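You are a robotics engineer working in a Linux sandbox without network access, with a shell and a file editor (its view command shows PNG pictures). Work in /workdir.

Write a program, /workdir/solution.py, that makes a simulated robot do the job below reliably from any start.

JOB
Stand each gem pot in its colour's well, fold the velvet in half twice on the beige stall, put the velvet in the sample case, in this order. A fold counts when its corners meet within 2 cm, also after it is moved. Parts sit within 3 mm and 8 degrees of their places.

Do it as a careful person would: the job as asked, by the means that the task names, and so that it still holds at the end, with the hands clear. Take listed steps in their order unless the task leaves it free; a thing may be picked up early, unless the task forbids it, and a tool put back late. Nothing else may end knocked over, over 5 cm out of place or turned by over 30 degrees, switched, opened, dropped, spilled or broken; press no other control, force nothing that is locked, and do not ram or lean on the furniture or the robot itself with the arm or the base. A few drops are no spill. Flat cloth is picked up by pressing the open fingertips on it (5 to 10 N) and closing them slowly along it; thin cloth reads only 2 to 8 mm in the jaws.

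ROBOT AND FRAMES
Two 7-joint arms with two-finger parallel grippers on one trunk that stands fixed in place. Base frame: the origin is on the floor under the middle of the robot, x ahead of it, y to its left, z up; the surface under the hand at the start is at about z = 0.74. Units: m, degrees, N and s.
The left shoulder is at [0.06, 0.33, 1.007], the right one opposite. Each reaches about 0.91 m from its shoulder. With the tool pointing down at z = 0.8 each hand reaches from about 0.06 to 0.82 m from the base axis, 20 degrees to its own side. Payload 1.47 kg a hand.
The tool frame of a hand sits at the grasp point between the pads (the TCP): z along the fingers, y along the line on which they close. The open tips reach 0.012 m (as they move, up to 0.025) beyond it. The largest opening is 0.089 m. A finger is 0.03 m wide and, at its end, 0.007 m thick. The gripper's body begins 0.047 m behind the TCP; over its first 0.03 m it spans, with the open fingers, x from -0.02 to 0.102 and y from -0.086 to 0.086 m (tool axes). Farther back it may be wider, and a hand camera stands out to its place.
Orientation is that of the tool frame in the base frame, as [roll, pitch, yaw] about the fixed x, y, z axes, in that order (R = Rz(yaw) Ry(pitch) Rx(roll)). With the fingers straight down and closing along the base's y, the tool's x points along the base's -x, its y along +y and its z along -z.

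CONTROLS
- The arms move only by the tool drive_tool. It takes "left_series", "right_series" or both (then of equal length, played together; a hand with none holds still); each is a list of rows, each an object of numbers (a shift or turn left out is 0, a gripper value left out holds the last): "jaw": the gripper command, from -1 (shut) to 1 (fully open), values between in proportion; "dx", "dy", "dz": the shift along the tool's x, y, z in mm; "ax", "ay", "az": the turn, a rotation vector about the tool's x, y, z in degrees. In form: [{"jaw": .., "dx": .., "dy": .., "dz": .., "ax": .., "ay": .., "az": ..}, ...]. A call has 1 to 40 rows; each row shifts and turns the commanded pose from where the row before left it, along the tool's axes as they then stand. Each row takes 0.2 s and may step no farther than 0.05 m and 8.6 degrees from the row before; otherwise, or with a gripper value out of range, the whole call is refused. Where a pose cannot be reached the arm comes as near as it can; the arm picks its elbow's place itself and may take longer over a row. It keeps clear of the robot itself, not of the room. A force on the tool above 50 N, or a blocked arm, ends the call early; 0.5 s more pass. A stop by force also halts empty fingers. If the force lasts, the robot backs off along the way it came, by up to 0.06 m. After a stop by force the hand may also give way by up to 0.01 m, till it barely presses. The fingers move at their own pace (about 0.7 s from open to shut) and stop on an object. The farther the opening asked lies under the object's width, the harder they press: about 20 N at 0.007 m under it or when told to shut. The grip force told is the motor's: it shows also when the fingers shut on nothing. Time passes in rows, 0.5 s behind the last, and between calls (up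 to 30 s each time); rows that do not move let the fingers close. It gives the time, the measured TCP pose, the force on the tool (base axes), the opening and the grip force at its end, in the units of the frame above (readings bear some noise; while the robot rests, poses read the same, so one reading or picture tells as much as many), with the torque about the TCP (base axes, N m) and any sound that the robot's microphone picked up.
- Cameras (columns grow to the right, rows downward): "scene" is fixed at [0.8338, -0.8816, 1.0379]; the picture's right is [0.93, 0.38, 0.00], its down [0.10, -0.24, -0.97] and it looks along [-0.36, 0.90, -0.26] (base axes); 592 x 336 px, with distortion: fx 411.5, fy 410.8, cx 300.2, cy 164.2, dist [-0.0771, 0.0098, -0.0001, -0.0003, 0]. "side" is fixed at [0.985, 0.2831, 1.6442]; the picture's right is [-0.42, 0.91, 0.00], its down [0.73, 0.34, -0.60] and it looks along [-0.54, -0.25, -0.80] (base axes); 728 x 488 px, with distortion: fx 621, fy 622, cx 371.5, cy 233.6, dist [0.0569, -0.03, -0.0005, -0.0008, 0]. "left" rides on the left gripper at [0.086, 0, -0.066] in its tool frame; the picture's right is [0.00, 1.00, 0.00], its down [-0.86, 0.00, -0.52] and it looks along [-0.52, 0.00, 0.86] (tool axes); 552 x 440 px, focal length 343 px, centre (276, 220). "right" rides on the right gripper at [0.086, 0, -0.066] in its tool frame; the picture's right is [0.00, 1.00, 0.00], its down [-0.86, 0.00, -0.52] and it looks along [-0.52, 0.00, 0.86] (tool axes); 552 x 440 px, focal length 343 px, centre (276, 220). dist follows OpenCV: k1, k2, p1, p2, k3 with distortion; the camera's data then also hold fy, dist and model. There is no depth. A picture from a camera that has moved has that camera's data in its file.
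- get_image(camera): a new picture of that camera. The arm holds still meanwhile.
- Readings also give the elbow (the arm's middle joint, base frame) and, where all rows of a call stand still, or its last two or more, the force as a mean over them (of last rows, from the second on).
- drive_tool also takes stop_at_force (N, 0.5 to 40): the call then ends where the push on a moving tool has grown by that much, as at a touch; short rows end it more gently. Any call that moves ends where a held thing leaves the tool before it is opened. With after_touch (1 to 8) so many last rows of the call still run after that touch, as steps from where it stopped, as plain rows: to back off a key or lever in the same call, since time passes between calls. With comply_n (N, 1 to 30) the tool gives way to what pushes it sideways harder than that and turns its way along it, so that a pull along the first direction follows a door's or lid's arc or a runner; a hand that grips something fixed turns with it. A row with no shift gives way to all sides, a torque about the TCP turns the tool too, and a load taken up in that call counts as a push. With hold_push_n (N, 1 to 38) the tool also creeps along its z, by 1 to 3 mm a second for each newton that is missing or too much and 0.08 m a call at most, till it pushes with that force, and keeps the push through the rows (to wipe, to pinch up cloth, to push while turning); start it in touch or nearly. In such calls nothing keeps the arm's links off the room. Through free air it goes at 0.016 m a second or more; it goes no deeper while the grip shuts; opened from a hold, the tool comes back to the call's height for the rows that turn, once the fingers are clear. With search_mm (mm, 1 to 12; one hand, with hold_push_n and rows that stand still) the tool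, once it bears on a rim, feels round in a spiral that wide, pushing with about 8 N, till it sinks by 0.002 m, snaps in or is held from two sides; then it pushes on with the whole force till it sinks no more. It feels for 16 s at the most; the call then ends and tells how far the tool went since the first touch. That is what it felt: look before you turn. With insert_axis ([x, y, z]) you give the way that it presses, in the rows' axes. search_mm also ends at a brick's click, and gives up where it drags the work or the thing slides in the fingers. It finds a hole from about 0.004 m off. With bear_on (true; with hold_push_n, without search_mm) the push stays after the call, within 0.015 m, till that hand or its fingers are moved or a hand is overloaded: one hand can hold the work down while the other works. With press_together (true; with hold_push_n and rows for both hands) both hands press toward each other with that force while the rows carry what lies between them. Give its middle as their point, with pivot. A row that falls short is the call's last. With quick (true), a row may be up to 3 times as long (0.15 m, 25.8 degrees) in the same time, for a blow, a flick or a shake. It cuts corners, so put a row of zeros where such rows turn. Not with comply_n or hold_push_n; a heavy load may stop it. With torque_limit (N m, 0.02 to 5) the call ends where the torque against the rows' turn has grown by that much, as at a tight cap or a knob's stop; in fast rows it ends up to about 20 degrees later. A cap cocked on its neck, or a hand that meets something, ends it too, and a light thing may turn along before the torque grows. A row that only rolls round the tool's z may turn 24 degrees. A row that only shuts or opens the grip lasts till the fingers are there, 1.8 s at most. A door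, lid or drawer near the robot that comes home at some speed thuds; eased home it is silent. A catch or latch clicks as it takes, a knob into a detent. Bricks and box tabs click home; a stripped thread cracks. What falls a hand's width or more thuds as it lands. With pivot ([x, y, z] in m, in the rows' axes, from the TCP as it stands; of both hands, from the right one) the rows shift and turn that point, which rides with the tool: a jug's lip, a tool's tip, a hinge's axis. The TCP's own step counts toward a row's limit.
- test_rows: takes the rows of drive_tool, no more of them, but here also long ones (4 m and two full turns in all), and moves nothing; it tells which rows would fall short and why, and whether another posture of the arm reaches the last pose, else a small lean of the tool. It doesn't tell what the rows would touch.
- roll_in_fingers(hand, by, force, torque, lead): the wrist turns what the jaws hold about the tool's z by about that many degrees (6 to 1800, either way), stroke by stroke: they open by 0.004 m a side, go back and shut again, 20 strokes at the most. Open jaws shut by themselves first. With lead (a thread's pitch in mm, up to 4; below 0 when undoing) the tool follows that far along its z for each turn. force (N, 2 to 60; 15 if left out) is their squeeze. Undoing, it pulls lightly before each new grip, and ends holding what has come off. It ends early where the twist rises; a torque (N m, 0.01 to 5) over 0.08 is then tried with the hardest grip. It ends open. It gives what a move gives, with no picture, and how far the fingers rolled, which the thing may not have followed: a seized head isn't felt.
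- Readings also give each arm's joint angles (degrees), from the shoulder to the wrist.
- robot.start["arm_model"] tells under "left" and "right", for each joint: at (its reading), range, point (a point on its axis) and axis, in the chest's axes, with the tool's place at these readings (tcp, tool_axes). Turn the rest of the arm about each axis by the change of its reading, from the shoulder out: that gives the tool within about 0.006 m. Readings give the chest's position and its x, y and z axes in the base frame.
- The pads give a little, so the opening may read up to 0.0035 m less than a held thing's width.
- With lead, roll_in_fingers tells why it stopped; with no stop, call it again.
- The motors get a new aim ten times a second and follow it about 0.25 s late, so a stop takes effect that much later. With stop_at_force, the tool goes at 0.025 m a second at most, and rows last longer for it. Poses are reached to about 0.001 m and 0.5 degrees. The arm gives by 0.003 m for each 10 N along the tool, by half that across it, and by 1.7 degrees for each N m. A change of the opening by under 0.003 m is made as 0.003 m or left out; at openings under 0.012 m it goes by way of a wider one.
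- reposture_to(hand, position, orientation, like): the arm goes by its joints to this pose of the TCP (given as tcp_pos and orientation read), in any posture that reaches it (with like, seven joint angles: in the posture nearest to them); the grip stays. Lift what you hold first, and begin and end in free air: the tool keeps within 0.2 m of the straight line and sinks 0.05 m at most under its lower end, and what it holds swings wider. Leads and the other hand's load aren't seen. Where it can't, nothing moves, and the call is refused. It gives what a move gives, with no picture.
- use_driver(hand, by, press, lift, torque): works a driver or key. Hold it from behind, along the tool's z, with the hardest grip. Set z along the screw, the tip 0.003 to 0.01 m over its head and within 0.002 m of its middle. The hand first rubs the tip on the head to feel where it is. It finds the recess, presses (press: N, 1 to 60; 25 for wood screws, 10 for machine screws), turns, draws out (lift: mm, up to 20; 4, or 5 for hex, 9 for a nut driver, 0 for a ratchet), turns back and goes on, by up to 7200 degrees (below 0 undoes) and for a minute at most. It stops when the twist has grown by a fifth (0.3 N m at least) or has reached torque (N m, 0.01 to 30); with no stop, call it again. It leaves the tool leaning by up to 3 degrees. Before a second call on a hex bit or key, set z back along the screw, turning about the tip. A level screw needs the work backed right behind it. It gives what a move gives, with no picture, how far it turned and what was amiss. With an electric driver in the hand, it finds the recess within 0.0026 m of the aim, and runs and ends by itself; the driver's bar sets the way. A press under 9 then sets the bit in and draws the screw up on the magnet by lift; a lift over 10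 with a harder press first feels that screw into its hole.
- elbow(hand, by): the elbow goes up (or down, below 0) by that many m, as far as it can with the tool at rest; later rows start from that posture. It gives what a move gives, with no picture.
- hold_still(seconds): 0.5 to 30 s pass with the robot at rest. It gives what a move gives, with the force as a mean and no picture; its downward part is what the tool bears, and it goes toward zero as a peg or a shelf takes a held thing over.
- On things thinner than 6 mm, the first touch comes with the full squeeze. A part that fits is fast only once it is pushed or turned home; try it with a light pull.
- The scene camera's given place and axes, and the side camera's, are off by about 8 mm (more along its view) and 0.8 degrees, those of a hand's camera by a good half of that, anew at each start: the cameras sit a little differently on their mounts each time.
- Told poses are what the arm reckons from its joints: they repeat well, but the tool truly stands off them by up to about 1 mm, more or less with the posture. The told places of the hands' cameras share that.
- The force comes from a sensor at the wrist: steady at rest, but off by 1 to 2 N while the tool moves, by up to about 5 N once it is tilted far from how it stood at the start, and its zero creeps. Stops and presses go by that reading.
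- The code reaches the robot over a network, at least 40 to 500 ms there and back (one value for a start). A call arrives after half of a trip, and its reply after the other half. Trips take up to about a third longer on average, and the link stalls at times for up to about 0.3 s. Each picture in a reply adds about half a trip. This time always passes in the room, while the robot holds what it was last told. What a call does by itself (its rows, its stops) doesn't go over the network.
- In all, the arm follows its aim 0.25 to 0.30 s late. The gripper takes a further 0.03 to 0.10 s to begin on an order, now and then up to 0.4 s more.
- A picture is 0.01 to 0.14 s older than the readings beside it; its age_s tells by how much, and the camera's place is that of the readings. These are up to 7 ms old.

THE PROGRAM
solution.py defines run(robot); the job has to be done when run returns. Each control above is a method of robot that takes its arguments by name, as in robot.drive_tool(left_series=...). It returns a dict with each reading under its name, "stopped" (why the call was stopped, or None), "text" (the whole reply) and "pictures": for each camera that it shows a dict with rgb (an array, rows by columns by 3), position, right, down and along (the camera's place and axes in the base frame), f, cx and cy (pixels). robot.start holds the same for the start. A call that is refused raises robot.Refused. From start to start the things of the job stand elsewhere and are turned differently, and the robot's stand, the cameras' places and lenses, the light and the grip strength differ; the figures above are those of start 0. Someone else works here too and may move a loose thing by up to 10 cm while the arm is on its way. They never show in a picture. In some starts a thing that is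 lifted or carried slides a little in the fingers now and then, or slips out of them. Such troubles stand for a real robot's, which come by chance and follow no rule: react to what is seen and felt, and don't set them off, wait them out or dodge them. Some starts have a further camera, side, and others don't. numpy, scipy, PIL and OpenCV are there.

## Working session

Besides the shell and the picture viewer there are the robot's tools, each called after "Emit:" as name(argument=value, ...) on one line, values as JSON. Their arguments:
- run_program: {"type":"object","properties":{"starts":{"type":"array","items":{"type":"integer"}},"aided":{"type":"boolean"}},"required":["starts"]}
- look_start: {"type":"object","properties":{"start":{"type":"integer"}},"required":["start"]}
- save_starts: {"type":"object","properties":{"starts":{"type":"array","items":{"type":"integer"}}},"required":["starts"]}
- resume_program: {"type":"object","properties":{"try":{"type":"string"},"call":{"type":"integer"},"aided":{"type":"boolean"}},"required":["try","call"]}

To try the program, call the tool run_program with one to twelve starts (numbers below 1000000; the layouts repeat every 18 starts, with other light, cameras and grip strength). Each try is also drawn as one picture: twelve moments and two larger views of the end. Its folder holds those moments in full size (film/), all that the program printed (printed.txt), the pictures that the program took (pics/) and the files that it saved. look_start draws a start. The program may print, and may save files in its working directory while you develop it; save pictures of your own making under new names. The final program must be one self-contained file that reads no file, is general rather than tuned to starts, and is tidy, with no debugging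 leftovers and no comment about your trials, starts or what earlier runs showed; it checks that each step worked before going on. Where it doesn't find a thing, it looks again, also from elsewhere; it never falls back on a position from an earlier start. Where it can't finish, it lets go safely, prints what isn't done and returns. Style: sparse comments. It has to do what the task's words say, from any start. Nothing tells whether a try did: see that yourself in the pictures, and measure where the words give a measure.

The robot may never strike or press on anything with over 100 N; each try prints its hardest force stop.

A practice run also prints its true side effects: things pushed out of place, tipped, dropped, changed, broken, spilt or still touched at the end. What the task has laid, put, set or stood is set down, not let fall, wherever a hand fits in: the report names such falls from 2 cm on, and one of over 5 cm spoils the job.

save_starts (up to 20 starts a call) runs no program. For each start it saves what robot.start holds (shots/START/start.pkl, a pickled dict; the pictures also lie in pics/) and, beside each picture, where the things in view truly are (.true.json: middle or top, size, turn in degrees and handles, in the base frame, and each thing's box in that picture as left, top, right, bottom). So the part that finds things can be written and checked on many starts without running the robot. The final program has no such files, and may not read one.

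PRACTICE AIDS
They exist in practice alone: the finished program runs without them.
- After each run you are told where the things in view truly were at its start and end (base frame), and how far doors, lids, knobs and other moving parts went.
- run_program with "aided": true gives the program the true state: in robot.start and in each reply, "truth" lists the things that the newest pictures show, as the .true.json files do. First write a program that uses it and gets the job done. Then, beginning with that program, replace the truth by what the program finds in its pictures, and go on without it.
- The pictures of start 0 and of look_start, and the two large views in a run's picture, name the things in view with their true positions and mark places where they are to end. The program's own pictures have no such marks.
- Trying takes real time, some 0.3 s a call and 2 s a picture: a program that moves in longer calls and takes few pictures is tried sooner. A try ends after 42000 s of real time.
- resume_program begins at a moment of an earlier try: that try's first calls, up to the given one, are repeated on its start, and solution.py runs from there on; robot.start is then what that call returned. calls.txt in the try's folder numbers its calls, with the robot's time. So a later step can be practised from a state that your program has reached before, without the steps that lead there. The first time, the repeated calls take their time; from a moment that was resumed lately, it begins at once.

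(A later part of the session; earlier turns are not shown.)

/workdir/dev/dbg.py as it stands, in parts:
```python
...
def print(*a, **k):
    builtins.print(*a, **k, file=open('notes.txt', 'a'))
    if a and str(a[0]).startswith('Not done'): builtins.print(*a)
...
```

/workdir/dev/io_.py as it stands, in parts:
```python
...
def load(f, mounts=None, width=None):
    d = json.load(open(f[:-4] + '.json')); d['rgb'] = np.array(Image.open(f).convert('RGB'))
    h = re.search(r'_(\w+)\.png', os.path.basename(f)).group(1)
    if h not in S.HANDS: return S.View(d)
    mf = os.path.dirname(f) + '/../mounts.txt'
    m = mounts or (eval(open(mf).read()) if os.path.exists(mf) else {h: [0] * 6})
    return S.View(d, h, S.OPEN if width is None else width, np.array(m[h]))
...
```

```bash
cd /workdir && cat src/f_velvet.py src/g_main.py dev/dbg.py dev/ed.py
```

```text
# ---------------------------------------------------------------- the velvet

def pair(middle, height, line, half, lean=0., width=0.):
    """Both hands on a line, the left one ahead, closing across it; lean tips the fingers to its right."""
    poses = {}
    for hand, side in SIDE.items():
        R = pointing(line + 90 - 90 * side, lean, line - 90)
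        poses[hand] = by_tips(at(middle, TABLE + height) + side * half * toward(line), R, width), R, width
    return poses


def under(p, height, way, lean, width=0.):
    """A hand that leans along way, with its lower fingertip at this height over p."""
    R = pointing(way + 90, lean, way)
    across = R.apply([0, 1, 0])
    return by_tips(at(p, TABLE + height) + np.sign(across[2]) * across * width / 2, R, width), R, width


class Velvet:
    """The first fold is pinched up along its crease. After that the velvet is only taken by its faces,
    where it hangs over the stall's end, so that its layers cannot shift."""

    HAND = 'left'
    OVERHANG, SLANT, AJAR = 0.026, 55, 0.06

    def __init__(self, stall):
        self.stall, self.rig = stall, stall.rig
        self.rig.park('right')
        seen = find_velvet(stall.views, Grid(stall.spot(0.3, 0.4), (0.3, 0.4), 0.003))
        self.outline = self.locate(seen.middle if seen else stall.spot(0.25, 0.35), 0.44)
        self.size, self.area = self.outline.sides.mean(), self.outline.area
        self.open_side = 0

    def locate(self, guess, distance, hand=HAND):
        """Looks for the velvet where it should be, then all over the stall."""
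        for target in [guess] + [self.stall.spot(x, y) for y in (0.25, 0.6, 0.9) for x in (0.15, 0.4)]:
            views = []
            for yaw in (0, -50, 50):
                views += self.rig.look(hand, target - 0.13 * distance * toward(yaw), yaw, 25, distance)
                outline = find_velvet(views, Grid(target, 0.32, 0.001))
                if outline is None:
                    break
                if outline.whole:
                    self.outline = outline
                    return outline
                target = outline.middle
            distance = 0.4
        raise Trouble('the velvet was not found')

    def held(self, hand):
        return 0.0012 < self.rig.width(hand) < 0.013

    def press(self, poses, force):
        """Sets the open fingertips down and shares the load evenly between the two of each hand."""
        rig = self.rig
        above = {h: (p + 0.016 * UP, R) for h, (p, R, _) in poses.items()}
        rig.follow([{h: (p + 0.046 * UP, R, w) for h, (p, R, w) in poses.items()}, above, above], step=0.03)
        rig.trim(above, 0.001)
        idle = {h: np.array(rig.state[h + '_moment']) for h in poses}
        rig.follow([{h: (p + 0.003 * UP, R) for h, (p, R, _) in poses.items()}], step=0.006)
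        rolls = dict.fromkeys(poses, 0.)
        for _ in range(4):
            rig.drive({h: [rig.row(turn=(rolls[h] / 2, 0, 0))] * 2 + [rig.row()] * 4 for h in poses}, hold_push_n=force)
            for h, (_, R, w) in poses.items():
                uneven = (rig.state[h + '_moment'] - idle[h]) @ R.apply([1, 0, 0]) / (force * (w / 2 + 0.003))
                rolls[h] = 0.8 * np.clip(uneven, -1, 1) * (abs(uneven) > 0.45)
            if not any(rolls.values()):
                break

    def ease_off(self, hands):
        self.rig.drive({h: [self.rig.row((0, 0, -0.004))] * 2 + [self.rig.row()] * 2 for h in hands})
        self.rig.aim.update({h: self.rig.pose(h) for h in hands})

    def slide(self, spot, yaw, goal, turn):
        """Draws the velvet over the felt under the open fingertips, and looks where it lies then."""
        rig, hand, width, R, middle = self.rig, self.HAND, 0.08, pointing(yaw), self.outline.middle
        if not rig.travel(hand, at(spot, rig.HIGH), R):
            raise Trouble('the velvet is out of reach')
        if self.outline.shown(rig.picture(hand)):
            self.press({hand: (by_tips(at(spot, TABLE), R, width), R, width)}, 6)
            p, R = rig.aim[hand]
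            rig.move(hand, *[(p + t * at(goal - spot), spin(t * turn) * R) for t in (0.5, 1)], step=0.01, turn=2, hold_push_n=6)
            self.ease_off([hand])
            middle = goal + spin(turn).apply(middle - spot)
        else: print('   NOT SHOWN')  #D
        self.locate(middle, 0.1 + np.sqrt(self.outline.area))

    def pinch_crease(self, place):
        """Pinches up the velvet's middle line at both ends; gives its middle, direction and half length."""
        rig, width = self.rig, 0.04
        for _ in range(5):
            o = self.outline
            hover = pair(o.middle, 0.17, o.yaw + 90, 0.145, width=OPEN)
            if abs(o.yaw) > 25 or not all(rig.reaches(h, p + 0.01 * UP, R) for h, (p, R, _) in hover.items()):
                rig.park('right')
                goal = place + 0.04 * toward(0)
                lead = 0.06 * unit(goal - o.middle)
                self.slide(o.middle + lead, 0, goal + spin(-o.yaw).apply(lead), -o.yaw)
                continue
            if not all(rig.travel(h, *hover[h]) for h in HANDS):
                continue
            o = find_velvet([rig.picture(h) for h in HANDS], Grid(o.middle, 0.3, 0.001))
            if o: print('  open', mm(o.sides), mm(o.middle - self.outline.middle), round(o.yaw - self.outline.yaw, 1))  #D
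            if o and gap(o.middle, self.outline.middle) < 0.01 and np.ptp(o.sides) < 0.025:
                line = heading(sum(o.side(0)) - sum(o.side(180))) + 90
                left, right = o.border(o.middle, line), o.border(o.middle, line + 180)
                middle, half = (left + right) / 2, gap(left, right) / 2 - 0.016
                self.press(pair(middle, 0, line, half, width=width), 8)
                closing = [rig.row(width=w) for w in (*np.linspace(width, 0, 8), 0, 0)]
                rig.drive(dict.fromkeys(HANDS, closing), hold_push_n=8)
                self.ease_off(HANDS)
                print('  widths', [mm(rig.width(h), 1) for h in HANDS], end='')  #D
                if all(map(self.held, HANDS)):
                    return middle, line, half
                rig.drive(dict.fromkeys(HANDS, closing[::-1]), hold_push_n=4)
                self.ease_off(HANDS)
            rig.park('right')
            self.locate(self.outline.middle, 0.44)
        raise Trouble('the velvet could not be pinched up')

    def fold_once(self):
        """Lifts the crease till both halves hang from it, then draws them out flat toward the robot."""
        rig, stall, end = self.rig, self.stall, 95
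        place = np.array([max(0.53, stall.spot(0.14, 0.4)[0]), max(0.17, stall.case.point(0.14, 0.37)[1]), 0])
        start, line, half = self.pinch_crease(place)
        away, hanging = toward(end - 90), self.size / 2 - 0.02
        last = place - (self.size / 4 - 0.02) * away
        first = last + (hanging + 0.04) * away
        rig.follow([pair(start + t * (first - start), hanging + 0.025, line + t * (end - line), half, 15 * t)
                    for t in (*np.linspace(0, 1, 6), 1, 1)], step=0.02, turn=5)
        if not all(map(self.held, HANDS)):
            raise Trouble('the velvet slipped from the fingers')
        rig.follow([pair(first - 0.02 * away, hanging - 0.008, end, half, 15), pair(first - 0.05 * away, hanging - 0.02, end, half, 15),
                    pair(last, 0.012, end, half, 30)], step=0.013)
        rig.follow([pair(last, 0.012 + w / 4, end, half, 30, w) for w in (0.013, 0.013, 0.025, 0.04)]
                   + [pair(last - 0.04 * away, 0.06, end, half, 30, 0.04)], step=0.015)
        rel(rig, 'free', -away, end)  #D
        rig.park('right')
        self.open_side = end - 90
        self.check_fold(self.locate(place, 0.33), 1)

    def check_fold(self, outline, folds):
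        """Layers that lie 2 cm apart make the outline larger than this."""
        short, long = np.sort([outline.sides[::2].max(), outline.sides[1::2].max()])
        print('  fold', folds, mm(outline.sides), mm(self.size), round(outline.area / self.area * 2 ** folds, 2))  #D
        if short > self.size / 2 + 0.012 or long > self.size / folds + 0.02 or abs(outline.area / self.area * 2 ** folds - 1) > 0.15:
            raise Trouble("the velvet's corners do not meet")

    def scooping(self, p, way):
        """The poses that take the lower finger down past the overhang, in under it, and up with its swing."""
        rim, inward = self.stall.end, toward(way)
        p = rim.crossing(p, way)
        clear = 0.004 + 0.015 * abs(np.tan(np.radians(way - rim.way)))
        path = ((0.02, 0.13, -25), (clear + 0.032, 0.02, -8), (clear + 0.032, -0.033, -5), (clear, -0.035, 0), (clear, -0.035, 0),
                (0.014, -0.024, 0), (0.016, -0.011, 0), (0.009, 0.004, 0), (0.009, 0.004, 0))
        return [under(p - out * inward, height, way, self.SLANT + lean, self.AJAR) for out, height, lean in path], p - 0.009 * inward

    def hang_over(self, facing, inset):
        """Slides the side that faces this way out over the stall's end; gives where and which way to take it."""
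        rim, o = self.stall.end, self.outline

        def grip_line():
            way = facing + wrap(o.yaw - facing, 90)
            corner, other = o.side(way)
            return corner + inset * unit(other - corner), way

        p, facing = grip_line()
        depth = gap(o.border(p, facing), o.border(p, facing + 180))
        station = self.stall.spot(0.025 + self.size / 2 - inset, 0)
        ways = [way for way in rim.way - 180 + np.arange(0, 41, 5)
                if all(self.rig.reaches(self.HAND, q + 0.02 * rim.out, R) for q, R, _ in self.scooping(station, way)[0])]
        if not ways:
            raise Trouble("the stall's end is out of reach")
        goal = station - self.OVERHANG * toward(ways[0])
        for _ in range(5):
            grip = o.border(p, facing + 180) + depth * toward(facing)
            turn = wrap(ways[0] + 180 - facing)
            if _: print('  over', mm(grip - goal)[:2], round(turn, 1), 'way', round(ways[0]), end='')  #D
            if abs((grip - goal) @ rim.out) < 0.005 and gap(grip, goal) < 0.015 and abs(turn) < 5:
                return grip, facing - 180
            spot = o.middle + 0.015 * toward(facing - 90) + (depth - self.size / 2) / 4 * toward(facing)
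            self.slide(spot, facing - 90, goal + spin(turn).apply(spot - grip), turn)
            if gap(self.outline.middle, goal) < gap(o.middle, goal) - 0.03 or gap(self.outline.middle, goal) < depth / 2 + 0.02:
                facing += turn
            o = self.outline
            p, facing = grip_line()
        raise Trouble("the velvet could not be slid to the stall's end")

    def take(self, p, way, thickness):
        """Takes the overhanging edge by its faces; gives the place of the fingertips, or None."""
        rig, hand = self.rig, self.HAND
        poses, tips = self.scooping(p, way)
        if not rig.travel(hand, *poses[0]) or rig.move(hand, poses[1], step=0.02):
            return None
        if not rig.move(hand, *poses[2:], step=0.005, stop_at_force=10):
            rig.move(hand, *[under(tips, 0.004, way, self.SLANT, w) for w in (*np.linspace(self.AJAR, 0, 14), 0, 0)])
            print(' took', mm(rig.width(hand), 1), end=''); rig.picture(hand)  #D
            if self.held(hand) and rig.width(hand) > thickness:
                return tips
            rig.grip([hand], 0.02)
        p, R = rig.aim[hand]
        rig.move(hand, (p - 0.03 * toward(way), R), poses[1], poses[0], step=0.01)
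        return None

    def fetch(self, facing, inset, thickness):
        for _ in range(3):
            grip, way = self.hang_over(facing, inset)
            tips = self.take(grip, way, thickness)
            if tips is not None:
                return tips, way
            facing = way + 180
            self.locate(self.outline.middle, 0.33)
            self.slide(self.outline.middle, facing - 90, self.outline.middle + 0.06 * toward(way), 0)
        raise Trouble("the velvet's edge could not be taken")

    def fold_again(self):
        """Takes one end and drapes it onto the other, mirroring its loose corners onto theirs."""
        rig, hand, out = self.rig, self.HAND, self.stall.end.out
        length = gap(*self.outline.side(self.open_side))
        start, taken = self.fetch(self.open_side + 90, 0.07, 0.0018)
        resting, moving = self.outline.side(taken + 90)
        moving = moving + (gap(moving, resting) - length) / (toward(taken) @ out) * out
        across = unit(resting - moving)
        end = start + ((resting + moving - 2 * start) @ across) * across
        way = taken + 2 * wrap(heading(across) - taken)
        rig.move(hand, under((start + end) / 2, 0.39 * self.size, heading(across), 0), *[under(end, 0.014, way, -50)] * 2, step=0.013, turn=5)
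        if not self.held(hand):
            raise Trouble('the velvet slipped from the fingers')
        rig.move(hand, *[under(end, 0.014, way, -50, w) for w in (0.013, 0.013, 0.02)],
                 under(end + 0.045 * across, 0.03, way, -50, 0.02), step=0.013)
        rig.rise(hand)
        rel(rig, 'free', -across, way + 90)  #D
        self.open_side = heading(across) + 90
        self.check_fold(self.locate(end - 0.06 * across, 0.26), 2)

    def laying(self, inset):
        """The poses that hang the packet into the bay and draw it out flat, and those that let go of it."""
        case = self.stall.case
        way = case.yaw - 90
        middle = case.bay() + (self.size / 4 - 0.008 - inset) * toward(case.yaw)
        end = middle - (self.size / 4 - 0.019) * toward(way)

        def first_in_reach(choices):
            for poses in choices:
                if all(self.rig.reaches(self.HAND, *pose[:2]) for pose in poses):
                    return poses
            raise Trouble('the case is out of reach')

        hanging = first_in_reach([under(middle + ahead * toward(way), height, way + turn, 60) for height in (0.185, 0.145)]
                                 for ahead, turn in ((0.04, 0), (0.04, 10), (0.02, 10), (0.01, 20), (-0.01, 30)))
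        leaving = ((0, 0.026, 0), (0, 0.026, 0.013), (0, 0.026, 0.013), (0, 0.026, 0.02), (0.025, 0.042, 0.02), (0.06, 0.1, 0.02))
        lying = first_in_reach([under(end - back * toward(way + turn), height, way + turn, lean, width) for back, height, width in leaving]
                               for lean, turn in ((35, 0), (40, 0), (45, 0), (45, 5), (45, 10), (45, 20)))
        return hanging + lying[:1] * 2, lying[1:]

    def put_in_case(self):
        rig, hand, stall, inset = self.rig, self.HAND, self.stall, 0.05
        stall.watch_case()
        poses = self.laying(inset)[0]
        tips, way = self.fetch(self.open_side, inset, 0.0026)
        rel(rig, 'held', toward(way), way - 90)  #D
        rig.move(hand, under(tips + 0.05 * toward(way), 0.11, way, 30), under(tips + 0.13 * toward(way), 0.195, way, 20),
                 poses[0], poses[0], step=0.025)
        if not self.held(hand):
            raise Trouble('the velvet slipped from the fingers')
        stall.watch_case()
        poses, leaving = self.laying(inset)
        rig.move(hand, *poses, step=0.013)
        rig.picture(hand); rig.picture('right')  #D
        rig.move(hand, *leaving, step=0.01)
        rig.park(hand)
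        outline = self.locate(stall.case.bay(), 0.3, 'right')
        rel(rig, 'free', toward(-90), -180)  #D
        self.check_fold(outline, 2)
        print('  in bay', mm(np.abs(stall.case.own(outline.edge) - stall.case.own(stall.case.bay())).max(0)))  #D
        if stall.case.off_bay(outline.edge).max() > 0.118:
            raise Trouble('the velvet does not lie wholly in the case')


# ---------------------------------------------------------------- the job

def run(robot):
    rig = Rig(robot)
    todo = ['standing the gem pots in their wells', 'the first fold', 'the second fold', 'putting the velvet in the case']
    try:
        stall = Stall(rig)
        if not SKIP: Pots(stall).run()  #D
        #F Pots(stall).run()
        del todo[0]
        velvet = Velvet(stall)
        for step in (velvet.fold_once, velvet.fold_again, velvet.put_in_case):
            step()
            del todo[0]
    except (Trouble, robot.Refused) as why:
        print(f'Not done: {", ".join(todo)} ({why}).')
    rig.withdraw()
SKIP = False  #D

def mm(v, d=0):
    v = np.round(np.asarray(v) * 1000, d)
    return (v if d else v.astype(int)).tolist()
SEEN = {}
def thing(rig, name, key='centre'):
    for s in (rig.robot.start, rig.state):
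        for t in s.get('truth', []):
            if key in t and (s is rig.state or t['name'] not in SEEN): SEEN[t['name']] = t
    return SEEN.get(name)
def true_pot(rig, c):
    t = thing(rig, c + ' gem pot'); return np.array(t['centre']) if t else np.zeros(3)
def true_well(rig, k):
    t = thing(rig, 'sample case'); return np.array(t['centre']) + spin(t['yaw'] + 90).apply([-0.1113, (k - 2) * 0.047, 0]) if t else np.zeros(3)
def in_hand(rig, c, tag):
    t = thing(rig, c + ' gem pot'); p, R = rig.pose('right')
    print('  ', tag, t and (mm(R.inv().apply(t['centre'] - p)), t['tilt']), rig.width('right'), end='')
def tr(rig, tag=''):
    t = thing(rig, 'velvet')
    if not t: return
    c = np.array(t['own_corners']); d = lambda i, j: mm(np.linalg.norm(c[i] - c[j]))
    sp = max(d(i, j) for i, j in itertools.combinations(range(4), 2))
    if tag is not None: print('  T', tag, str(mm(c - [0, 0, .74])).replace(' ', ''), mm(t['top_z'] - .74), t['lies_open'], 'spread %d' % sp if sp < 100 else '')
    return c
def rel(rig, tag, d, line):
    c = tr(rig, None)
    if c is None: return
    sp = max(np.linalg.norm(c[i] - c[j]) for i, j in itertools.combinations(range(4), 2)); f = lambda x: str(mm(x)).replace(' ', '')
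    if sp < 0.2: c = c - c.mean(0); print(' |', tag, 's' + f(c @ -d), 't' + f(c @ toward(line)), 'SP', mm(sp), end='')
    else: e = c[[3, 2]] - c[:2]; print(' |', tag, 'o' + f(e @ -d), 'l' + f(e @ toward(line)), end='')
    if tag == 'free': print(' top', mm(thing(rig, 'velvet')['top_z'] - .74))
class Quick:
    """calibrates on the spot, for cloth-only tests"""
    def __init__(s, rig):
        s.rig = rig; c = tr(rig, None).mean(0); views = [View(rig.robot.start['pictures'][h], h) for h in HANDS]
        for hand, t in (('left', c + [0, .25, 0]), ('right', c + [0, -.3, 0])):
            for a in ((0, 0, 0.21), (90 * SIDE[hand], 15, 0.36)): views += rig.look(hand, t, *a)
        k = Case(true_well(rig, 2), 0)
        rig.mounts, sup = fit_mounts(views, c, lambda p: k.clearance(p) < 0.03)
        open('mounts.txt', 'w').write(repr({h: m.tolist() for h, m in rig.mounts.items()}))
def variant(robot, **options):
    rng = np.random.default_rng(int(robot.start['pictures']['scene']['rgb'].sum()))
    v = {k: o[rng.integers(len(o))] for k, o in options.items()}; print(v); return v
def fold_one(rig, V, way, rot, lean=30):
    A, B, C, D = tr(rig, None); mid = at((A + C) / 2); line = heading(A - B)
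    for h, (p, R) in pair(mid, 0.12, line, 0.13).items(): rig.travel(h, p, R)
    o = V.measure(mid, line, 0.13)
    l, r = (o.border(np.mean(o.side(a), 0), a) for a in (line, line + 180)); line = heading(l - r); half = gap(l, r) / 2 - 0.016
    V.pinch(opened(pair((l + r) / 2, 0, line, half, width=0.04), 0.04))
    c = np.array([0.54 if way < 0 else 0.42, 0.17, 0]); end = 95
    V.lay((l + r) / 2, line, c, end, half, 0, way, lean)
    o = V.measure(c, end, 0.13)
    rig.park('right')
    c2 = np.array([0.50, 0.12, 0])
    V.slide('left', o.middle, end - 90, c2, 90 * rot)
    for h, (p, R) in pair(c2, 0.12, end, 0.09).items(): rig.travel(h, p, R)
    return c2, end

import builtins
def print(*a, **k):
    builtins.print(*a, **k, file=open('notes.txt', 'a'))
    if a and str(a[0]).startswith('Not done'): builtins.print(*a)
def pot_error(rig, c, pot, snapped, share):
    t = thing(rig, c + ' gem pot')
    print('  fit', c, mm(pot.middle), 'tilt', round(pot.tilt), 'to', round(heading(pot.axis)), 'share', round(share, 2), *(['| err', mm(pot.middle - t['centre']), mm(snapped.middle - t['centre']), 'true tilt', t['tilt'], 'yaw', t['yaw']] if t else []))
def sub(path, old, new):
    path = '/workdir/src/' + path; s = open(path).read(); assert s.count(old) == 1, (path, old[:60], s.count(old)); open(path, 'w').write(s.replace(old, new))
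def between(path, a, b, new):
    path = '/workdir/src/' + path; s = open(path).read(); i = s.index(a); j = s.index(b, i) if b else len(s); open(path, 'w').write(s[:i] + new + s[j:])
```

```bash
cd /workdir && ls runs | tail -20; for s in 0 7 9 10 11; do echo == $s; tail -n 7 runs/044_start$s/notes.txt | cut -c1-400; ls runs/044_start$s/pics | tail -8 | tr '\n' ' '; done; tail -n 45 runs/044_start9/calls.txt | cut -c1-110
```

```text
041_start8
041_start9
042_start0
042_start11
042_start12
042_start16
042_start7
042_start9
043_start0
043_start12
043_start7
043_start9
044_start0
044_start10
044_start11
044_start16
044_start17
044_start3
044_start7
044_start9
== 0
  widths [2.0, 2.0] | free o[0,-1] l[-7,-6] top 16
  fold 1 [322, 157, 328, 155] 320 1.01
  over [0, -3] 0.4 way -84 took 2.7 | free s[1,-3,4,-2] t[1,-1,-2,2] SP 7 top 31
  fold 2 [152, 162, 158, 169] 320 1.03
  over [-1, -1] -0.1 way -79 took 4.1 | held s[3,-1,-3,1] t[-1,3,-5,2] SP 9 | free s[6,-10,0,3] t[0,5,-6,1] SP 21 top 35
  fold 2 [173, 139, 154, 139] 320 0.91
  in bay [92, 99, 0]
230_right.json 230_right.png 232_left.json 232_left.png 233_right.json 233_right.png 239_right.json 239_right.png == 7
  widths [1.9, 1.9] | free o[-3,0] l[-6,-6] top 16
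  fold 1 [321, 157, 326, 157] 319 1.0
  over [-3, -1] 0.4 way -90 took 2.4 | free s[0,-2,3,-1] t[3,0,0,-2] SP 7 top 30
  fold 2 [155, 160, 157, 172] 319 1.04
  over [1, -1] 2.0 way -90 took 3.6 | held s[-1,2,1,-2] t[2,2,-4,1] SP 20 | free s[5,-3,-1,-2] t[1,2,-3,2] SP 9 top 27
  fold 2 [171, 142, 156, 143] 319 0.98
  in bay [95, 91, 0]
195_right.json 195_right.png 197_left.json 197_left.png 198_right.json 198_right.png 204_right.json 204_right.png == 9
  fold 1 [320, 157, 327, 155] 319 1.01
  over [-1, 0] 0.5 way -90 took 2.3 | free s[0,-3,3,-1] t[1,1,0,-2] SP 6 top 29
  fold 2 [154, 159, 159, 168] 319 1.03
   STOP 314.6 stopped in row 4 (left hand): the held thing left the tool; the commanded pose is now the measured one
  over [-1, 0] 0.0 way -90 took 3.5 | held s[1,1,0,-3] t[-1,3,-4,1] SP 15 | free s[3,-4,2,-1] t[-9,29,-12,-8] SP 41 top 28
  fold 2 [170, 143, 155, 144] 319 0.99
  in bay [92, 92, 0]
197_right.json 197_right.png 199_left.json 199_left.png 200_right.json 200_right.png 206_right.json 206_right.png == 10
  widths [2.1, 2.1] | free o[-1,-1] l[-8,-7] top 16
  fold 1 [322, 158, 329, 156] 318 1.01
  over [3, -1] 2.6 way -70 took 2.7 | free s[1,-3,4,-2] t[-8,8,8,-9] SP 18 top 28
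  fold 2 [166, 158, 159, 171] 318 1.07
  over [-5, 0] -0.4 way -70 took 4.0 | held s[-8,9,7,-8] t[-3,4,-4,2] SP 18 | free s[-5,5,9,-8] t[-1,2,-3,2] SP 18 top 30
  fold 2 [171, 131, 167, 148] 318 1.0
  in bay [97, 94, 0]
264_right.json 264_right.png 266_left.json 266_left.png 267_right.json 267_right.png 272_right.json 272_right.png == 11
  fold 1 [317, 157, 325, 157] 319 1.0
  over [-2, 0] 0.5 way -90 took 2.3 | free s[1,-2,3,-1] t[1,2,0,-3] SP 7 top 29
  fold 2 [155, 159, 160, 169] 319 1.02
   STOP 493.8 stopped in row 4 (left hand): the held thing left the tool; the commanded pose is now the measured one
  over [1, 0] 0.5 way -90 took 3.4 | held s[1,1,0,-3] t[-1,2,-2,1] SP 9 | free s[3,-3,2,-2] t[0,1,-2,1] SP 7 top 36
  fold 2 [160, 135, 143, 143] 319 0.9
  in bay [93, 87, 0]
284_right.json 284_right.png 286_left.json 286_left.png 287_right.json 287_right.png 293_right.json 293_right.png 130 260.0 s get_image
131 262.4 s reposture_to
132 263.6 s drive_tool
133 265.5 s drive_tool
134 271.9 s drive_tool
135 275.7 s drive_tool
136 275.8 s get_image
137 283.2 s drive_tool
138 285.2 s drive_tool
139 286.4 s drive_tool
140 289.0 s reposture_to
141 290.6 s drive_tool
142 290.7 s get_image
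143 295.0 s reposture_to
144 295.1 s get_image
145 298.0 s reposture_to
146 298.1 s get_image
147 300.0 s drive_tool
148 301.2 s drive_tool
149 303.0 s drive_tool
150 311.6 s drive_tool
151 313.4 s drive_tool
152 314.6 s drive_tool
153 315.9 s drive_tool
154 317.5 s reposture_to
155 318.7 s drive_tool
156 318.7 s get_image
157 320.9 s reposture_to
158 322.3 s drive_tool
159 324.2 s drive_tool
160 330.6 s drive_tool
161 334.4 s drive_tool
162 334.5 s get_image
163 343.1 s drive_tool
164 345.7 s drive_tool
165 345.8 s get_image
166 351.4 s drive_tool
167 351.4 s get_image
168 351.5 s get_image
169 354.8 s drive_tool
170 356.9 s reposture_to
171 358.5 s drive_tool
172 362.2 s reposture_to
173 362.3 s get_image
174 364.3 s reposture_to
```

```bash
cd /workdir && ls runs/044_start9/pics | grep png | tail -12 | tr '\n' ' '; ls runs/044_start9 runs/044_start9/film; tail -5 runs/044_start9/calls.txt; cat dev/mont.py; python3 dev/mont.py /tmp/m.png 3 552 $(ls runs/044_start9/pics/*.png | tail -9)
```

```text
147_left.png 157_left.png 164_left.png 171_left.png 173_right.png 175_left.png 186_left.png 193_left.png 197_right.png 199_left.png 200_right.png 206_right.png runs/044_start9:
calls.txt
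film
film.png
log.txt
mounts.txt
notes.txt
pics
printed.txt
solution.py

runs/044_start9/film:
00_0s.png
01_22s.png
02_51s.png
03_69s.png
04_87s.png
05_108s.png
06_153s.png
07_185s.png
08_224s.png
09_272s.png
10_321s.png
11_364s.png
170 356.9 s reposture_to
171 358.5 s drive_tool
172 362.2 s reposture_to
173 362.3 s get_image
174 364.3 s reposture_to
import cv2,numpy as np,sys
def mont(ims,cols,w=None):
    if w: ims=[cv2.resize(i,(w,int(i.shape[0]*w/i.shape[1])),interpolation=cv2.INTER_AREA) for i in ims]
    H=max(i.shape[0] for i in ims);W=max(i.shape[1] for i in ims)
    rows=(len(ims)+cols-1)//cols
    o=np.zeros((rows*H,cols*W,3),np.uint8)
    for k,i in enumerate(ims): o[k//cols*H:k//cols*H+i.shape[0],k%cols*W:k%cols*W+i.shape[1]]=i
    return o
if __name__=='__main__':
    out,cols,w=sys.argv[1],int(sys.argv[2]),int(sys.argv[3])
    ims=[]
    for f in sys.argv[4:]:
        i=cv2.imread(f); cv2.putText(i,f[-34:],(3,14),0,0.5,(0,255,255),1); ims.append(i)
    cv2.imwrite(out,mont(ims,cols,w))
```

View /tmp/m.png

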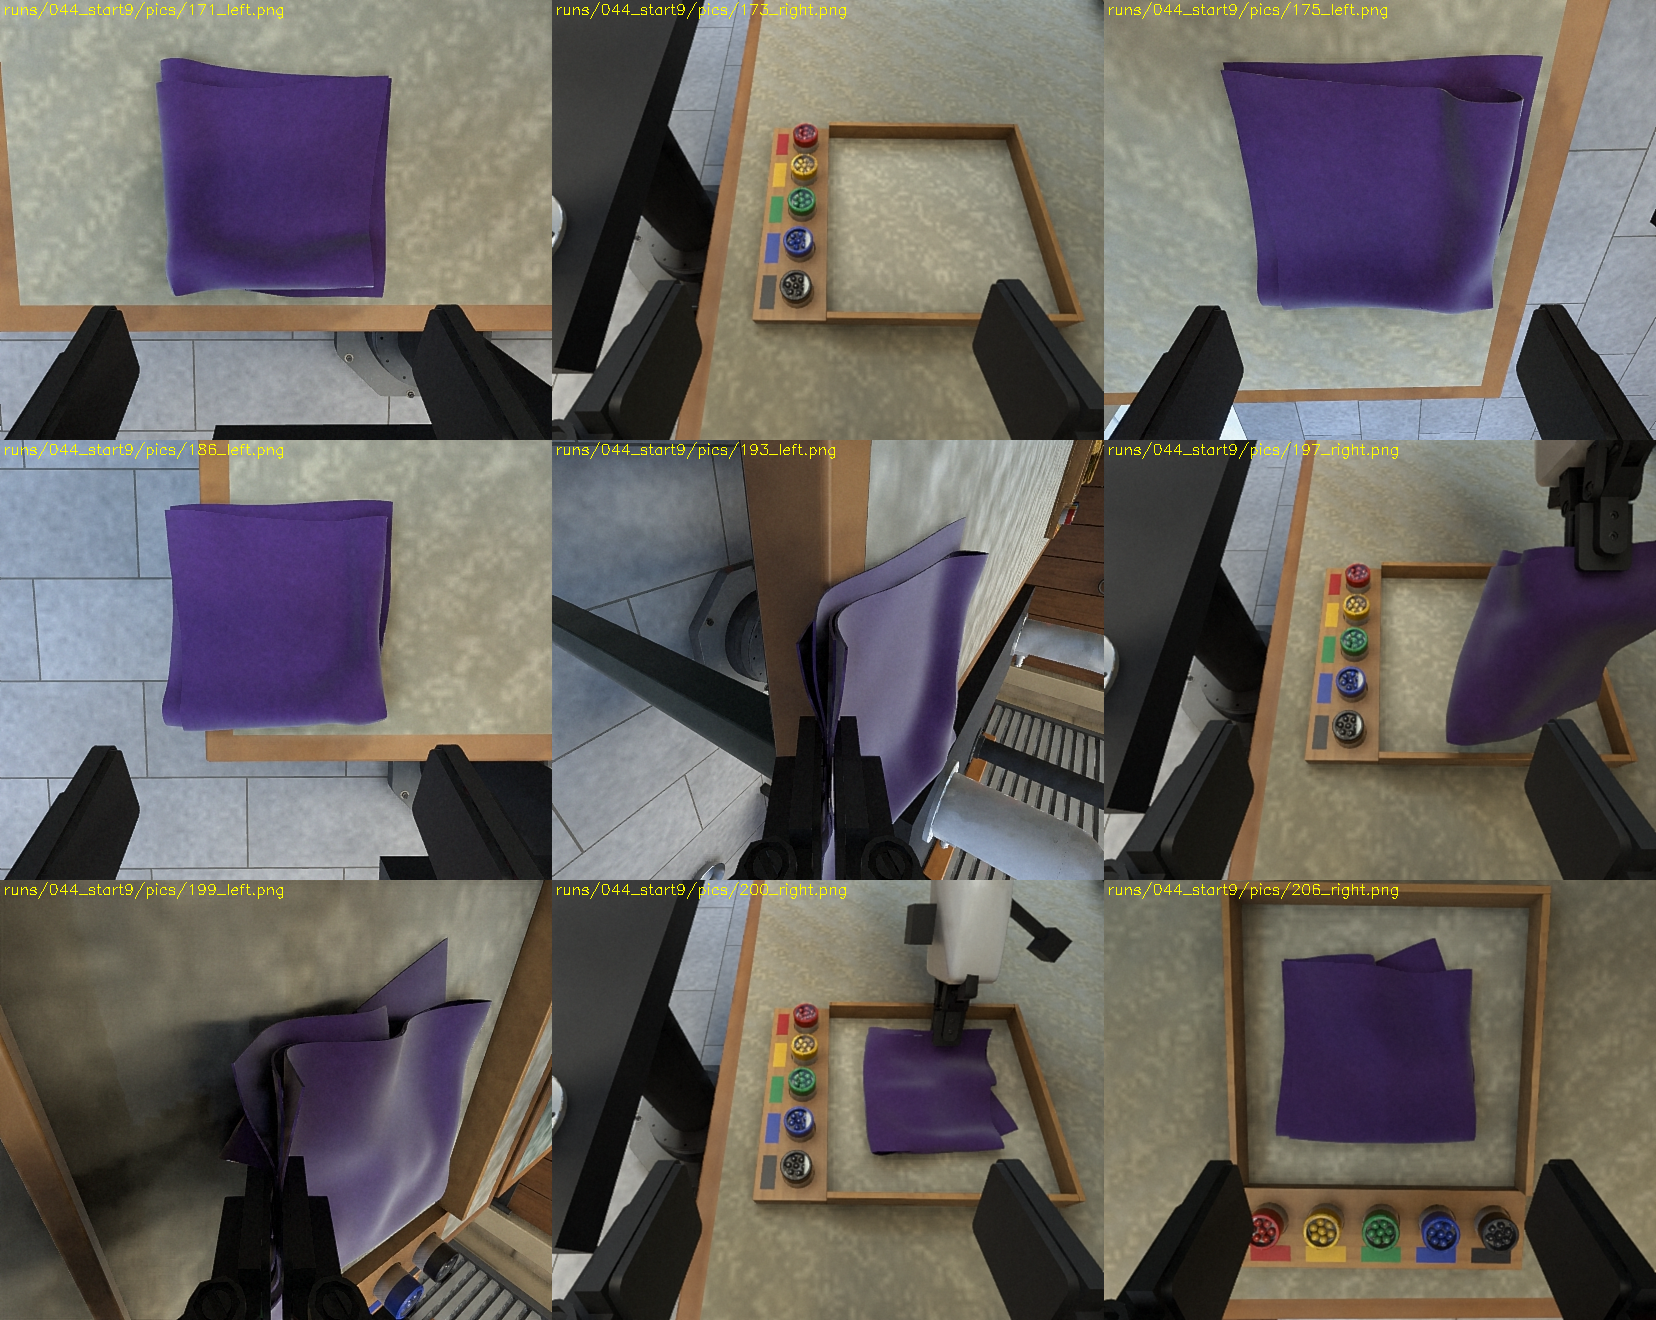

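```bash
cd /workdir && ls -lt dev | head -50; for f in $(ls -t dev/*.py | head -30); do grep -l "scoop" $f; done; python3 - <<'E'
import json
print([t for t in json.load(open('/workdir/shots/9/pics/000_scene.true.json')) if 'velvet' in str(t)][:1] if isinstance(json.load(open('/workdir/shots/9/pics/000_scene.true.json')),list) else json.load(open('/workdir/shots/9/pics/000_scene.true.json')).keys())
E
```

```text
total 10628
-rw-r--r-- 1 agent agent 2651574 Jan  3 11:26 m.png
-rw-r--r-- 1 agent agent     730 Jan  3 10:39 p2.py
-rw-r--r-- 1 agent agent    3010 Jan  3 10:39 notes.txt
-rw-r--r-- 1 agent agent    2282 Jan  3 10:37 t_pot.py
-rw-r--r-- 1 agent agent     367 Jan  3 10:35 ed.py
-rw-r--r-- 1 agent agent    1289 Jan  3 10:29 p1.py
-rw-r--r-- 1 agent agent    3803 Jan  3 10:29 dbg.py
-rw-r--r-- 1 agent agent    1129 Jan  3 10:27 t_bb.py
-rw-r--r-- 1 agent agent     822 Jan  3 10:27 io_.py
-rw-r--r-- 1 agent agent     881 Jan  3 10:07 t_reach.py
-rw-r--r-- 1 agent agent    3279 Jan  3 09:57 r9.py
-rw-r--r-- 1 agent agent    1829 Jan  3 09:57 v2.py
-rw-r--r-- 1 agent agent     692 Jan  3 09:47 t_edge.py
-rw-r--r-- 1 agent agent    3264 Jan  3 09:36 r8.py
-rw-r--r-- 1 agent agent    2196 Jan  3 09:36 v1.py
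-rw-r--r-- 1 agent agent     335 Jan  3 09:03 k.py
-rw-r--r-- 1 agent agent    2384 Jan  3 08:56 r7.py
-rw-r--r-- 1 agent agent     989 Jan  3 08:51 r6.py
-rw-r--r-- 1 agent agent     745 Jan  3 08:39 r5.py
-rw-r--r-- 1 agent agent    2389 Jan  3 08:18 r4.py
-rw-r--r-- 1 agent agent     355 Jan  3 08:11 r3.py
-rw-r--r-- 1 agent agent    1731 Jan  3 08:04 r2.py
-rw-r--r-- 1 agent agent     508 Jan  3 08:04 crop.py
-rw-r--r-- 1 agent agent    2063 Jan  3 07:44 r1.py
-rw-r--r-- 1 agent agent    1144 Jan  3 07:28 e17.py
-rw-r--r-- 1 agent agent    1124 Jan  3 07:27 t_vel.py
-rw-r--r-- 1 agent agent    1007 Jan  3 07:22 e16.py
-rw-r--r-- 1 agent agent      76 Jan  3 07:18 r_pots.py
-rwxr-xr-x 1 agent agent     147 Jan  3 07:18 b.sh
-rw-r--r-- 1 agent agent     796 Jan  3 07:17 t_lid.py
-rw-r--r-- 1 agent agent    1255 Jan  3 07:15 t_find.py
-rw-r--r-- 1 agent agent    1814 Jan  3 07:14 t_col.py
-rw-r--r-- 1 agent agent    1100 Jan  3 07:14 t_case.py
-rw-r--r-- 1 agent agent    1129 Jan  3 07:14 mounts.pkl
-rw-r--r-- 1 agent agent     732 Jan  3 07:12 t_cal.py
-rw-r--r-- 1 agent agent    1194 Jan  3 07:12 off.py
-rw-r--r-- 1 agent agent     855 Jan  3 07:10 e15.py
-rw-r--r-- 1 agent agent    2086 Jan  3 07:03 e14.py
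-rw-r--r-- 1 agent agent     707 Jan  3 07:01 e13.py
-rw-r--r-- 1 agent agent    2288 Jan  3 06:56 e12.py
-rw-r--r-- 1 agent agent    1811 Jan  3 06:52 e11.py
-rw-r--r-- 1 agent agent     328 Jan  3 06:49 e10.py
-rw-r--r-- 1 agent agent    4487 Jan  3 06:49 cl.py
-rw-r--r-- 1 agent agent    1261 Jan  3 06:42 e9.py
-rw-r--r-- 1 agent agent     942 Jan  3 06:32 e8.py
-rw-r--r-- 1 agent agent    1032 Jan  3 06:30 e7.py
-rw-r--r-- 1 agent agent    1051 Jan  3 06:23 e5.py
-rw-r--r-- 1 agent agent     419 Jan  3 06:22 t.py
-rw-r--r-- 1 agent agent    2073 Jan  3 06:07 e6.py
dev/r8.py
dev/v1.py
dict_keys(['time_s', 'things'])
```

```bash
cd /workdir && cat dev/v2.py dev/r9.py; echo ------; cat dev/r7.py | head -40; python3 - <<'E'
import json
print([t for t in json.load(open('/workdir/shots/9/pics/000_scene.true.json'))['things'] if 'velvet' in str(t)])
E
cat runs/044_start9/mounts.txt; head -3 runs/044_start9/notes.txt
```

```text
def first_fold(rig, V, c, end=95):
    A, B, C, D = tr(rig, None); mid = at((A + C) / 2); line = heading(A - B)
    for h, (p, R) in pair(mid, 0.12, line, 0.13).items(): rig.travel(h, p, R)
    o = V.measure(mid, line, 0.13)
    l, r = (o.border(np.mean(o.side(a), 0), a) for a in (line, line + 180)); line = heading(l - r); half = gap(l, r) / 2 - 0.016
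    V.pinch(opened(pair((l + r) / 2, 0, line, half, width=0.04), 0.04))
    V.lay((l + r) / 2, line, c, end, half, 0, -1, 30)
def shots(rig, *cams):
    for c in cams:
        if c != 'side' or c in rig.robot.start.get('pictures', {}): rig.picture(c)
def under(p, height, way, lean, width=0.):
    R = pointing(way + 90, lean, way)
    across = R.apply([0, 1, 0]); across *= np.sign(across[2])
    return by_tips(at(p, TABLE + height) + width / 2 * across, R, width), R, width
def take(rig, hand, rim, p, way, lean, w=0.06):
    u = toward(way); q = rim.crossing(p, way) - (0.004 + 0.015 * abs(np.tan(np.radians(way - rim.way)))) * u
    print(' travel', rig.travel(hand, *under(q - 0.02 * u, 0.13, way, lean - 25, w)), end='')
    rig.move(hand, under(q - 0.035 * u, 0.02, way, lean - 8, w), under(q - 0.035 * u, -0.035, way, lean - 5, w), *[under(q, -0.037, way, lean, w)] * 2, step=0.015); shots(rig, hand)
    q = rim.crossing(p, way) - 0.009 * u
    rig.move(hand, under(q - 0.005 * u, -0.024, way, lean, w), under(q - 0.007 * u, -0.011, way, lean, w), *[under(q, 0.004, way, lean, w)] * 2, step=0.006); shots(rig, hand)
    rig.move(hand, *[under(q, 0.004, way, lean, x) for x in (*np.linspace(w, 0, 14), 0, 0)], step=0.008); shots(rig, hand)
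    print(' took', mm(rig.width(hand), 1), end='')
    return q
def inspect(rig, hand, c, dist=0.3, z=TABLE + 0.0015):
    views = rig.look(hand, c, 0, 25, dist)
    return find_velvet(views, Grid(c, 0.3, 0.001), z), views[0]
def run(robot):
    rig = Rig(robot); V = Velvet(Quick(rig)); c = np.array([0.53, 0.17, 0]); case = Case(true_well(rig, 2), 0)
    k = variant(robot, yaw=[0, 20], over=[0.024, 0.032])
    view = rig.look('left', case.point(0.02, 0.82), 0, 20, 0.4)[0]; near, end = find_rim(view, 180), find_rim(view, 90)
    #print(mm(near.point - case.middle), round(near.way, 1), mm(end.point - case.middle), round(end.way, 1))
    corner = near.crossing(end.point, end.way + 90)
    first_fold(rig, V, c, 95)
    o = V.measure(c, 95, 0.13); rig.park('right')
    way = end.way - 180 + k['yaw']; u, v = toward(way), toward(way + 90); length = gap(*o.side(0))
    a, m = o.side(90); grip = o.border(a + 0.07 * unit(m - a), o.yaw + 90); turn = way + 90 - o.yaw
    goal = corner - 0.115 * near.out - k['over'] * u
    c = goal + spin(turn).apply(o.middle - grip); spot = o.middle + 0.05 * toward(o.yaw + 90) + 0.01 * toward(o.yaw)
    V.slide('left', spot, o.yaw - 90, goal + spin(turn).apply(spot - grip), turn)
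    o, view = inspect(rig, 'left', c + 0.05 * v - 0.05 * u, 0.32); T = tr(rig, None); rel(rig, 'slid', -v, way + 180)
    b, a = o.side(way + 90); print(' seen a', mm(a - T[0]), 'b', mm(b - T[2]), 'len', mm(length), mm(gap(a, b)), end='')
    a = a + (length - gap(a, b)) / (-u @ end.out) * end.out; m = unit(b - a); way = heading(m); u, v = m, toward(way + 90)
    p = take(rig, 'left', end, a - 0.07 * v, way, 55); print(' b moved', mm(tr(rig, None)[2] - T[2])); rel(rig, 'held', -v, way + 180)
    q = p + 2 * (((a + b) / 2 - p) @ m) * m
    rig.move('left', under((p + q) / 2, 0.125, way, 0), under(q, 0.014, way, -50), under(q, 0.014, way, -50), step=0.013, turn=5); rel(rig, 'down', -u, heading(v))
    rig.move('left', *[under(q, 0.014, way, -50, w) for w in (0.013, 0.013, 0.02)], under(q + 0.045 * u, 0.03, way, -50, 0.02), step=0.013); rig.rise('left'); rel(rig, 'free', -u, heading(v))
    o, view = inspect(rig, 'left', b - 0.07 * (u + v), 0.25)
    stack = min(o.corners, key=lambda x: gap(x, b)); grip = o.border(stack - 0.05 * v - 0.03 * u, way)
    way2 = end.way - 180 + k['yaw']; turn = way2 + 180 - way; u, v = toward(way2), toward(way2 + 90)
    goal = corner - 0.135 * near.out - k['over'] * u; spot = o.middle + 0.015 * toward(way); c = goal + spin(turn).apply(spot - grip)
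    V.slide('left', spot, way, c, turn)
    o, view = inspect(rig, 'left', c, 0.25); rel(rig, 'slid', u, way2 - 90)
    p = take(rig, 'left', end, goal, way2, 55); rel(rig, 'held', u, way2 - 90); print()
    w3 = case.yaw - 90; u3 = toward(w3); e = case.bay() - 0.05 * u3 - (0.03 + 0.015) * toward(case.yaw)
    rig.move('left', under(p + 0.05 * u, 0.11, way2, 30), under(p + 0.13 * u, 0.19, way2, 20), under(e + 0.11 * u3, 0.18, w3, 45), under(e + 0.11 * u3, 0.18, w3, 45), step=0.025); rel(rig, 'hang', u3, w3 - 90); shots(rig, 'left', 'scene')
    rig.move('left', under(e + 0.11 * u3, 0.125, w3, 45), under(e, 0.022, w3, 38), under(e, 0.022, w3, 38), step=0.013); rel(rig, 'laid', u3, w3 - 90); shots(rig, 'left')
    rig.move('left', *[under(e, 0.022, w3, 38, w) for w in (0.013, 0.013, 0.02)], under(e - 0.03 * u3, 0.04, w3, 38, 0.02), under(e - 0.06 * u3, 0.09, w3, 38, 0.02), step=0.01); rel(rig, 'free', u3, w3 - 90)
    rig.park('left'); inspect(rig, 'right', case.bay(), 0.3)
------
def one(p, z, way, lean=0., w=0.):
    R = pointing(wrap(way - 90, 180) - 0, lean, way + 180)
    return by_tips(at(p, TABLE + z), R, w), R
def snap(rig, c):
    rig.travel('right', at(c, 0.88), pointing(-90)); return [rig.picture('right')]
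def run(robot):
    rig = Rig(robot); rig.mounts = {h: np.array(m) for h, m in MOUNTS.items()}
    class S: pass
    S.rig = rig; V = Velvet(S); rig.park('left')
    views = snap(rig, [0.57, 0.1]); o = find_velvet(views, Grid([0.57, 0.1], 0.3, 0.001)); stack = at(tr(rig).mean(0))
    k = int(np.argmin([gap(c, stack) for c in o.corners]))
    for mode in MODES:
        if mode == 'crease': edge = o.border(o.middle, o.yaw + 180); L = 0.16; w = 0.04; out = 0.004
        if mode == 'apex': edge = o.corners[(k + 2) % 4]; L = 0.225; w = 0.05; out = 0.002
        if mode == 'stack': edge = o.corners[k]; L = 0.225; w = 0.05; out = 0.004
        turn = wrap(-150 - heading(edge - o.middle)); c = np.array([0.5, 0.1, 0])
        if abs(turn) > 40:
            V.slide('right', o.middle, -45 - turn / 2, c, turn); rel(rig, 'slid', UP, 0)
            edge = c + spin(turn).apply(edge - o.middle); o = find_velvet(snap(rig, c), Grid(c, 0.3, 0.001))
            edge = o.border(o.middle, heading(edge - o.middle)) if mode == 'crease' else min(o.corners, key=lambda p: gap(p, edge))
        way = heading(edge - o.middle); d = toward(way); rel(rig, 'before', d, way + 90)
        spot = edge + (out - w / 2) * d
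        rig.travel('right', *one(spot, 0.06, way), w)
        V.pinch({'right': (*one(spot, 0, way, 0, w), w)}); rig.picture('right'); rel(rig, 'pinched', d, way + 90)
        first = spot - 0.14 * d; end = first + (L + 0.02) * d
        rig.move('right', one(first, L, way, 15), one(first, L, way, 15), one(first, L, way, 15), step=0.02); rel(rig, 'hang', UP, way + 90); rig.picture('scene')
        rig.move('right', one(first + 0.02 * d, L - 0.028, way, 15), one(first + 0.05 * d, L - 0.04, way, 15), one(end, 0.012, way, 40), step=0.013); rel(rig, 'laid', d, way + 90)
        rig.move('right', *[(*one(end, 0.012 + 0.3 * x, way, 40), x) for x in (0.013, 0.013, 0.025, 0.04)], one(end + 0.04 * d, 0.06, way, 40), step=0.015); rel(rig, 'free', d, way + 90)
        c = end - L / 2 * d; o = find_velvet(snap(rig, c), Grid(c, 0.3, 0.001)); stack = at(tr(rig, None).mean(0))
        k = int(np.argmin([gap(c, stack) for c in o.corners]))
[{'name': 'velvet', 'centre': [0.461, 0.228, 0.74], 'corners': [[0.623, 0.072, 0.742], [0.612, 0.395, 0.741], [0.289, 0.391, 0.741], [0.3, 0.067, 0.741]], 'top_z': 0.742, 'own_corners': [[0.289, 0.391, 0.741], [0.3, 0.067, 0.741], [0.623, 0.072, 0.742], [0.612, 0.395, 0.741]], 'lies_open': 1.0, 'box': [79, 221, 309, 315]}]
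{'left': [-0.00019925976412973938, -0.0023165425926623823, 0.006362973489825637, 0.002120918604891585, 0.0031494276228054953, 0.0034092287710967627], 'right': [-0.0034533373416755007, 0.003320546859891729, 0.004123828020085632, 0.0023878818955967475, 0.004037578956616801, 0.003572984126360827]}rims [-99, 924, 0] 179.6 90.0
green -90 0 lid [-0.1, -0.7] 0.89 moved 1
   gripped ([0, 0, 24], 0) 0.0296   carried ([0, 0, 24], 0) 0.0296   case ([-0.4, 0.3], np.float64(-0.0)) was [-0.3, -0.0]
```

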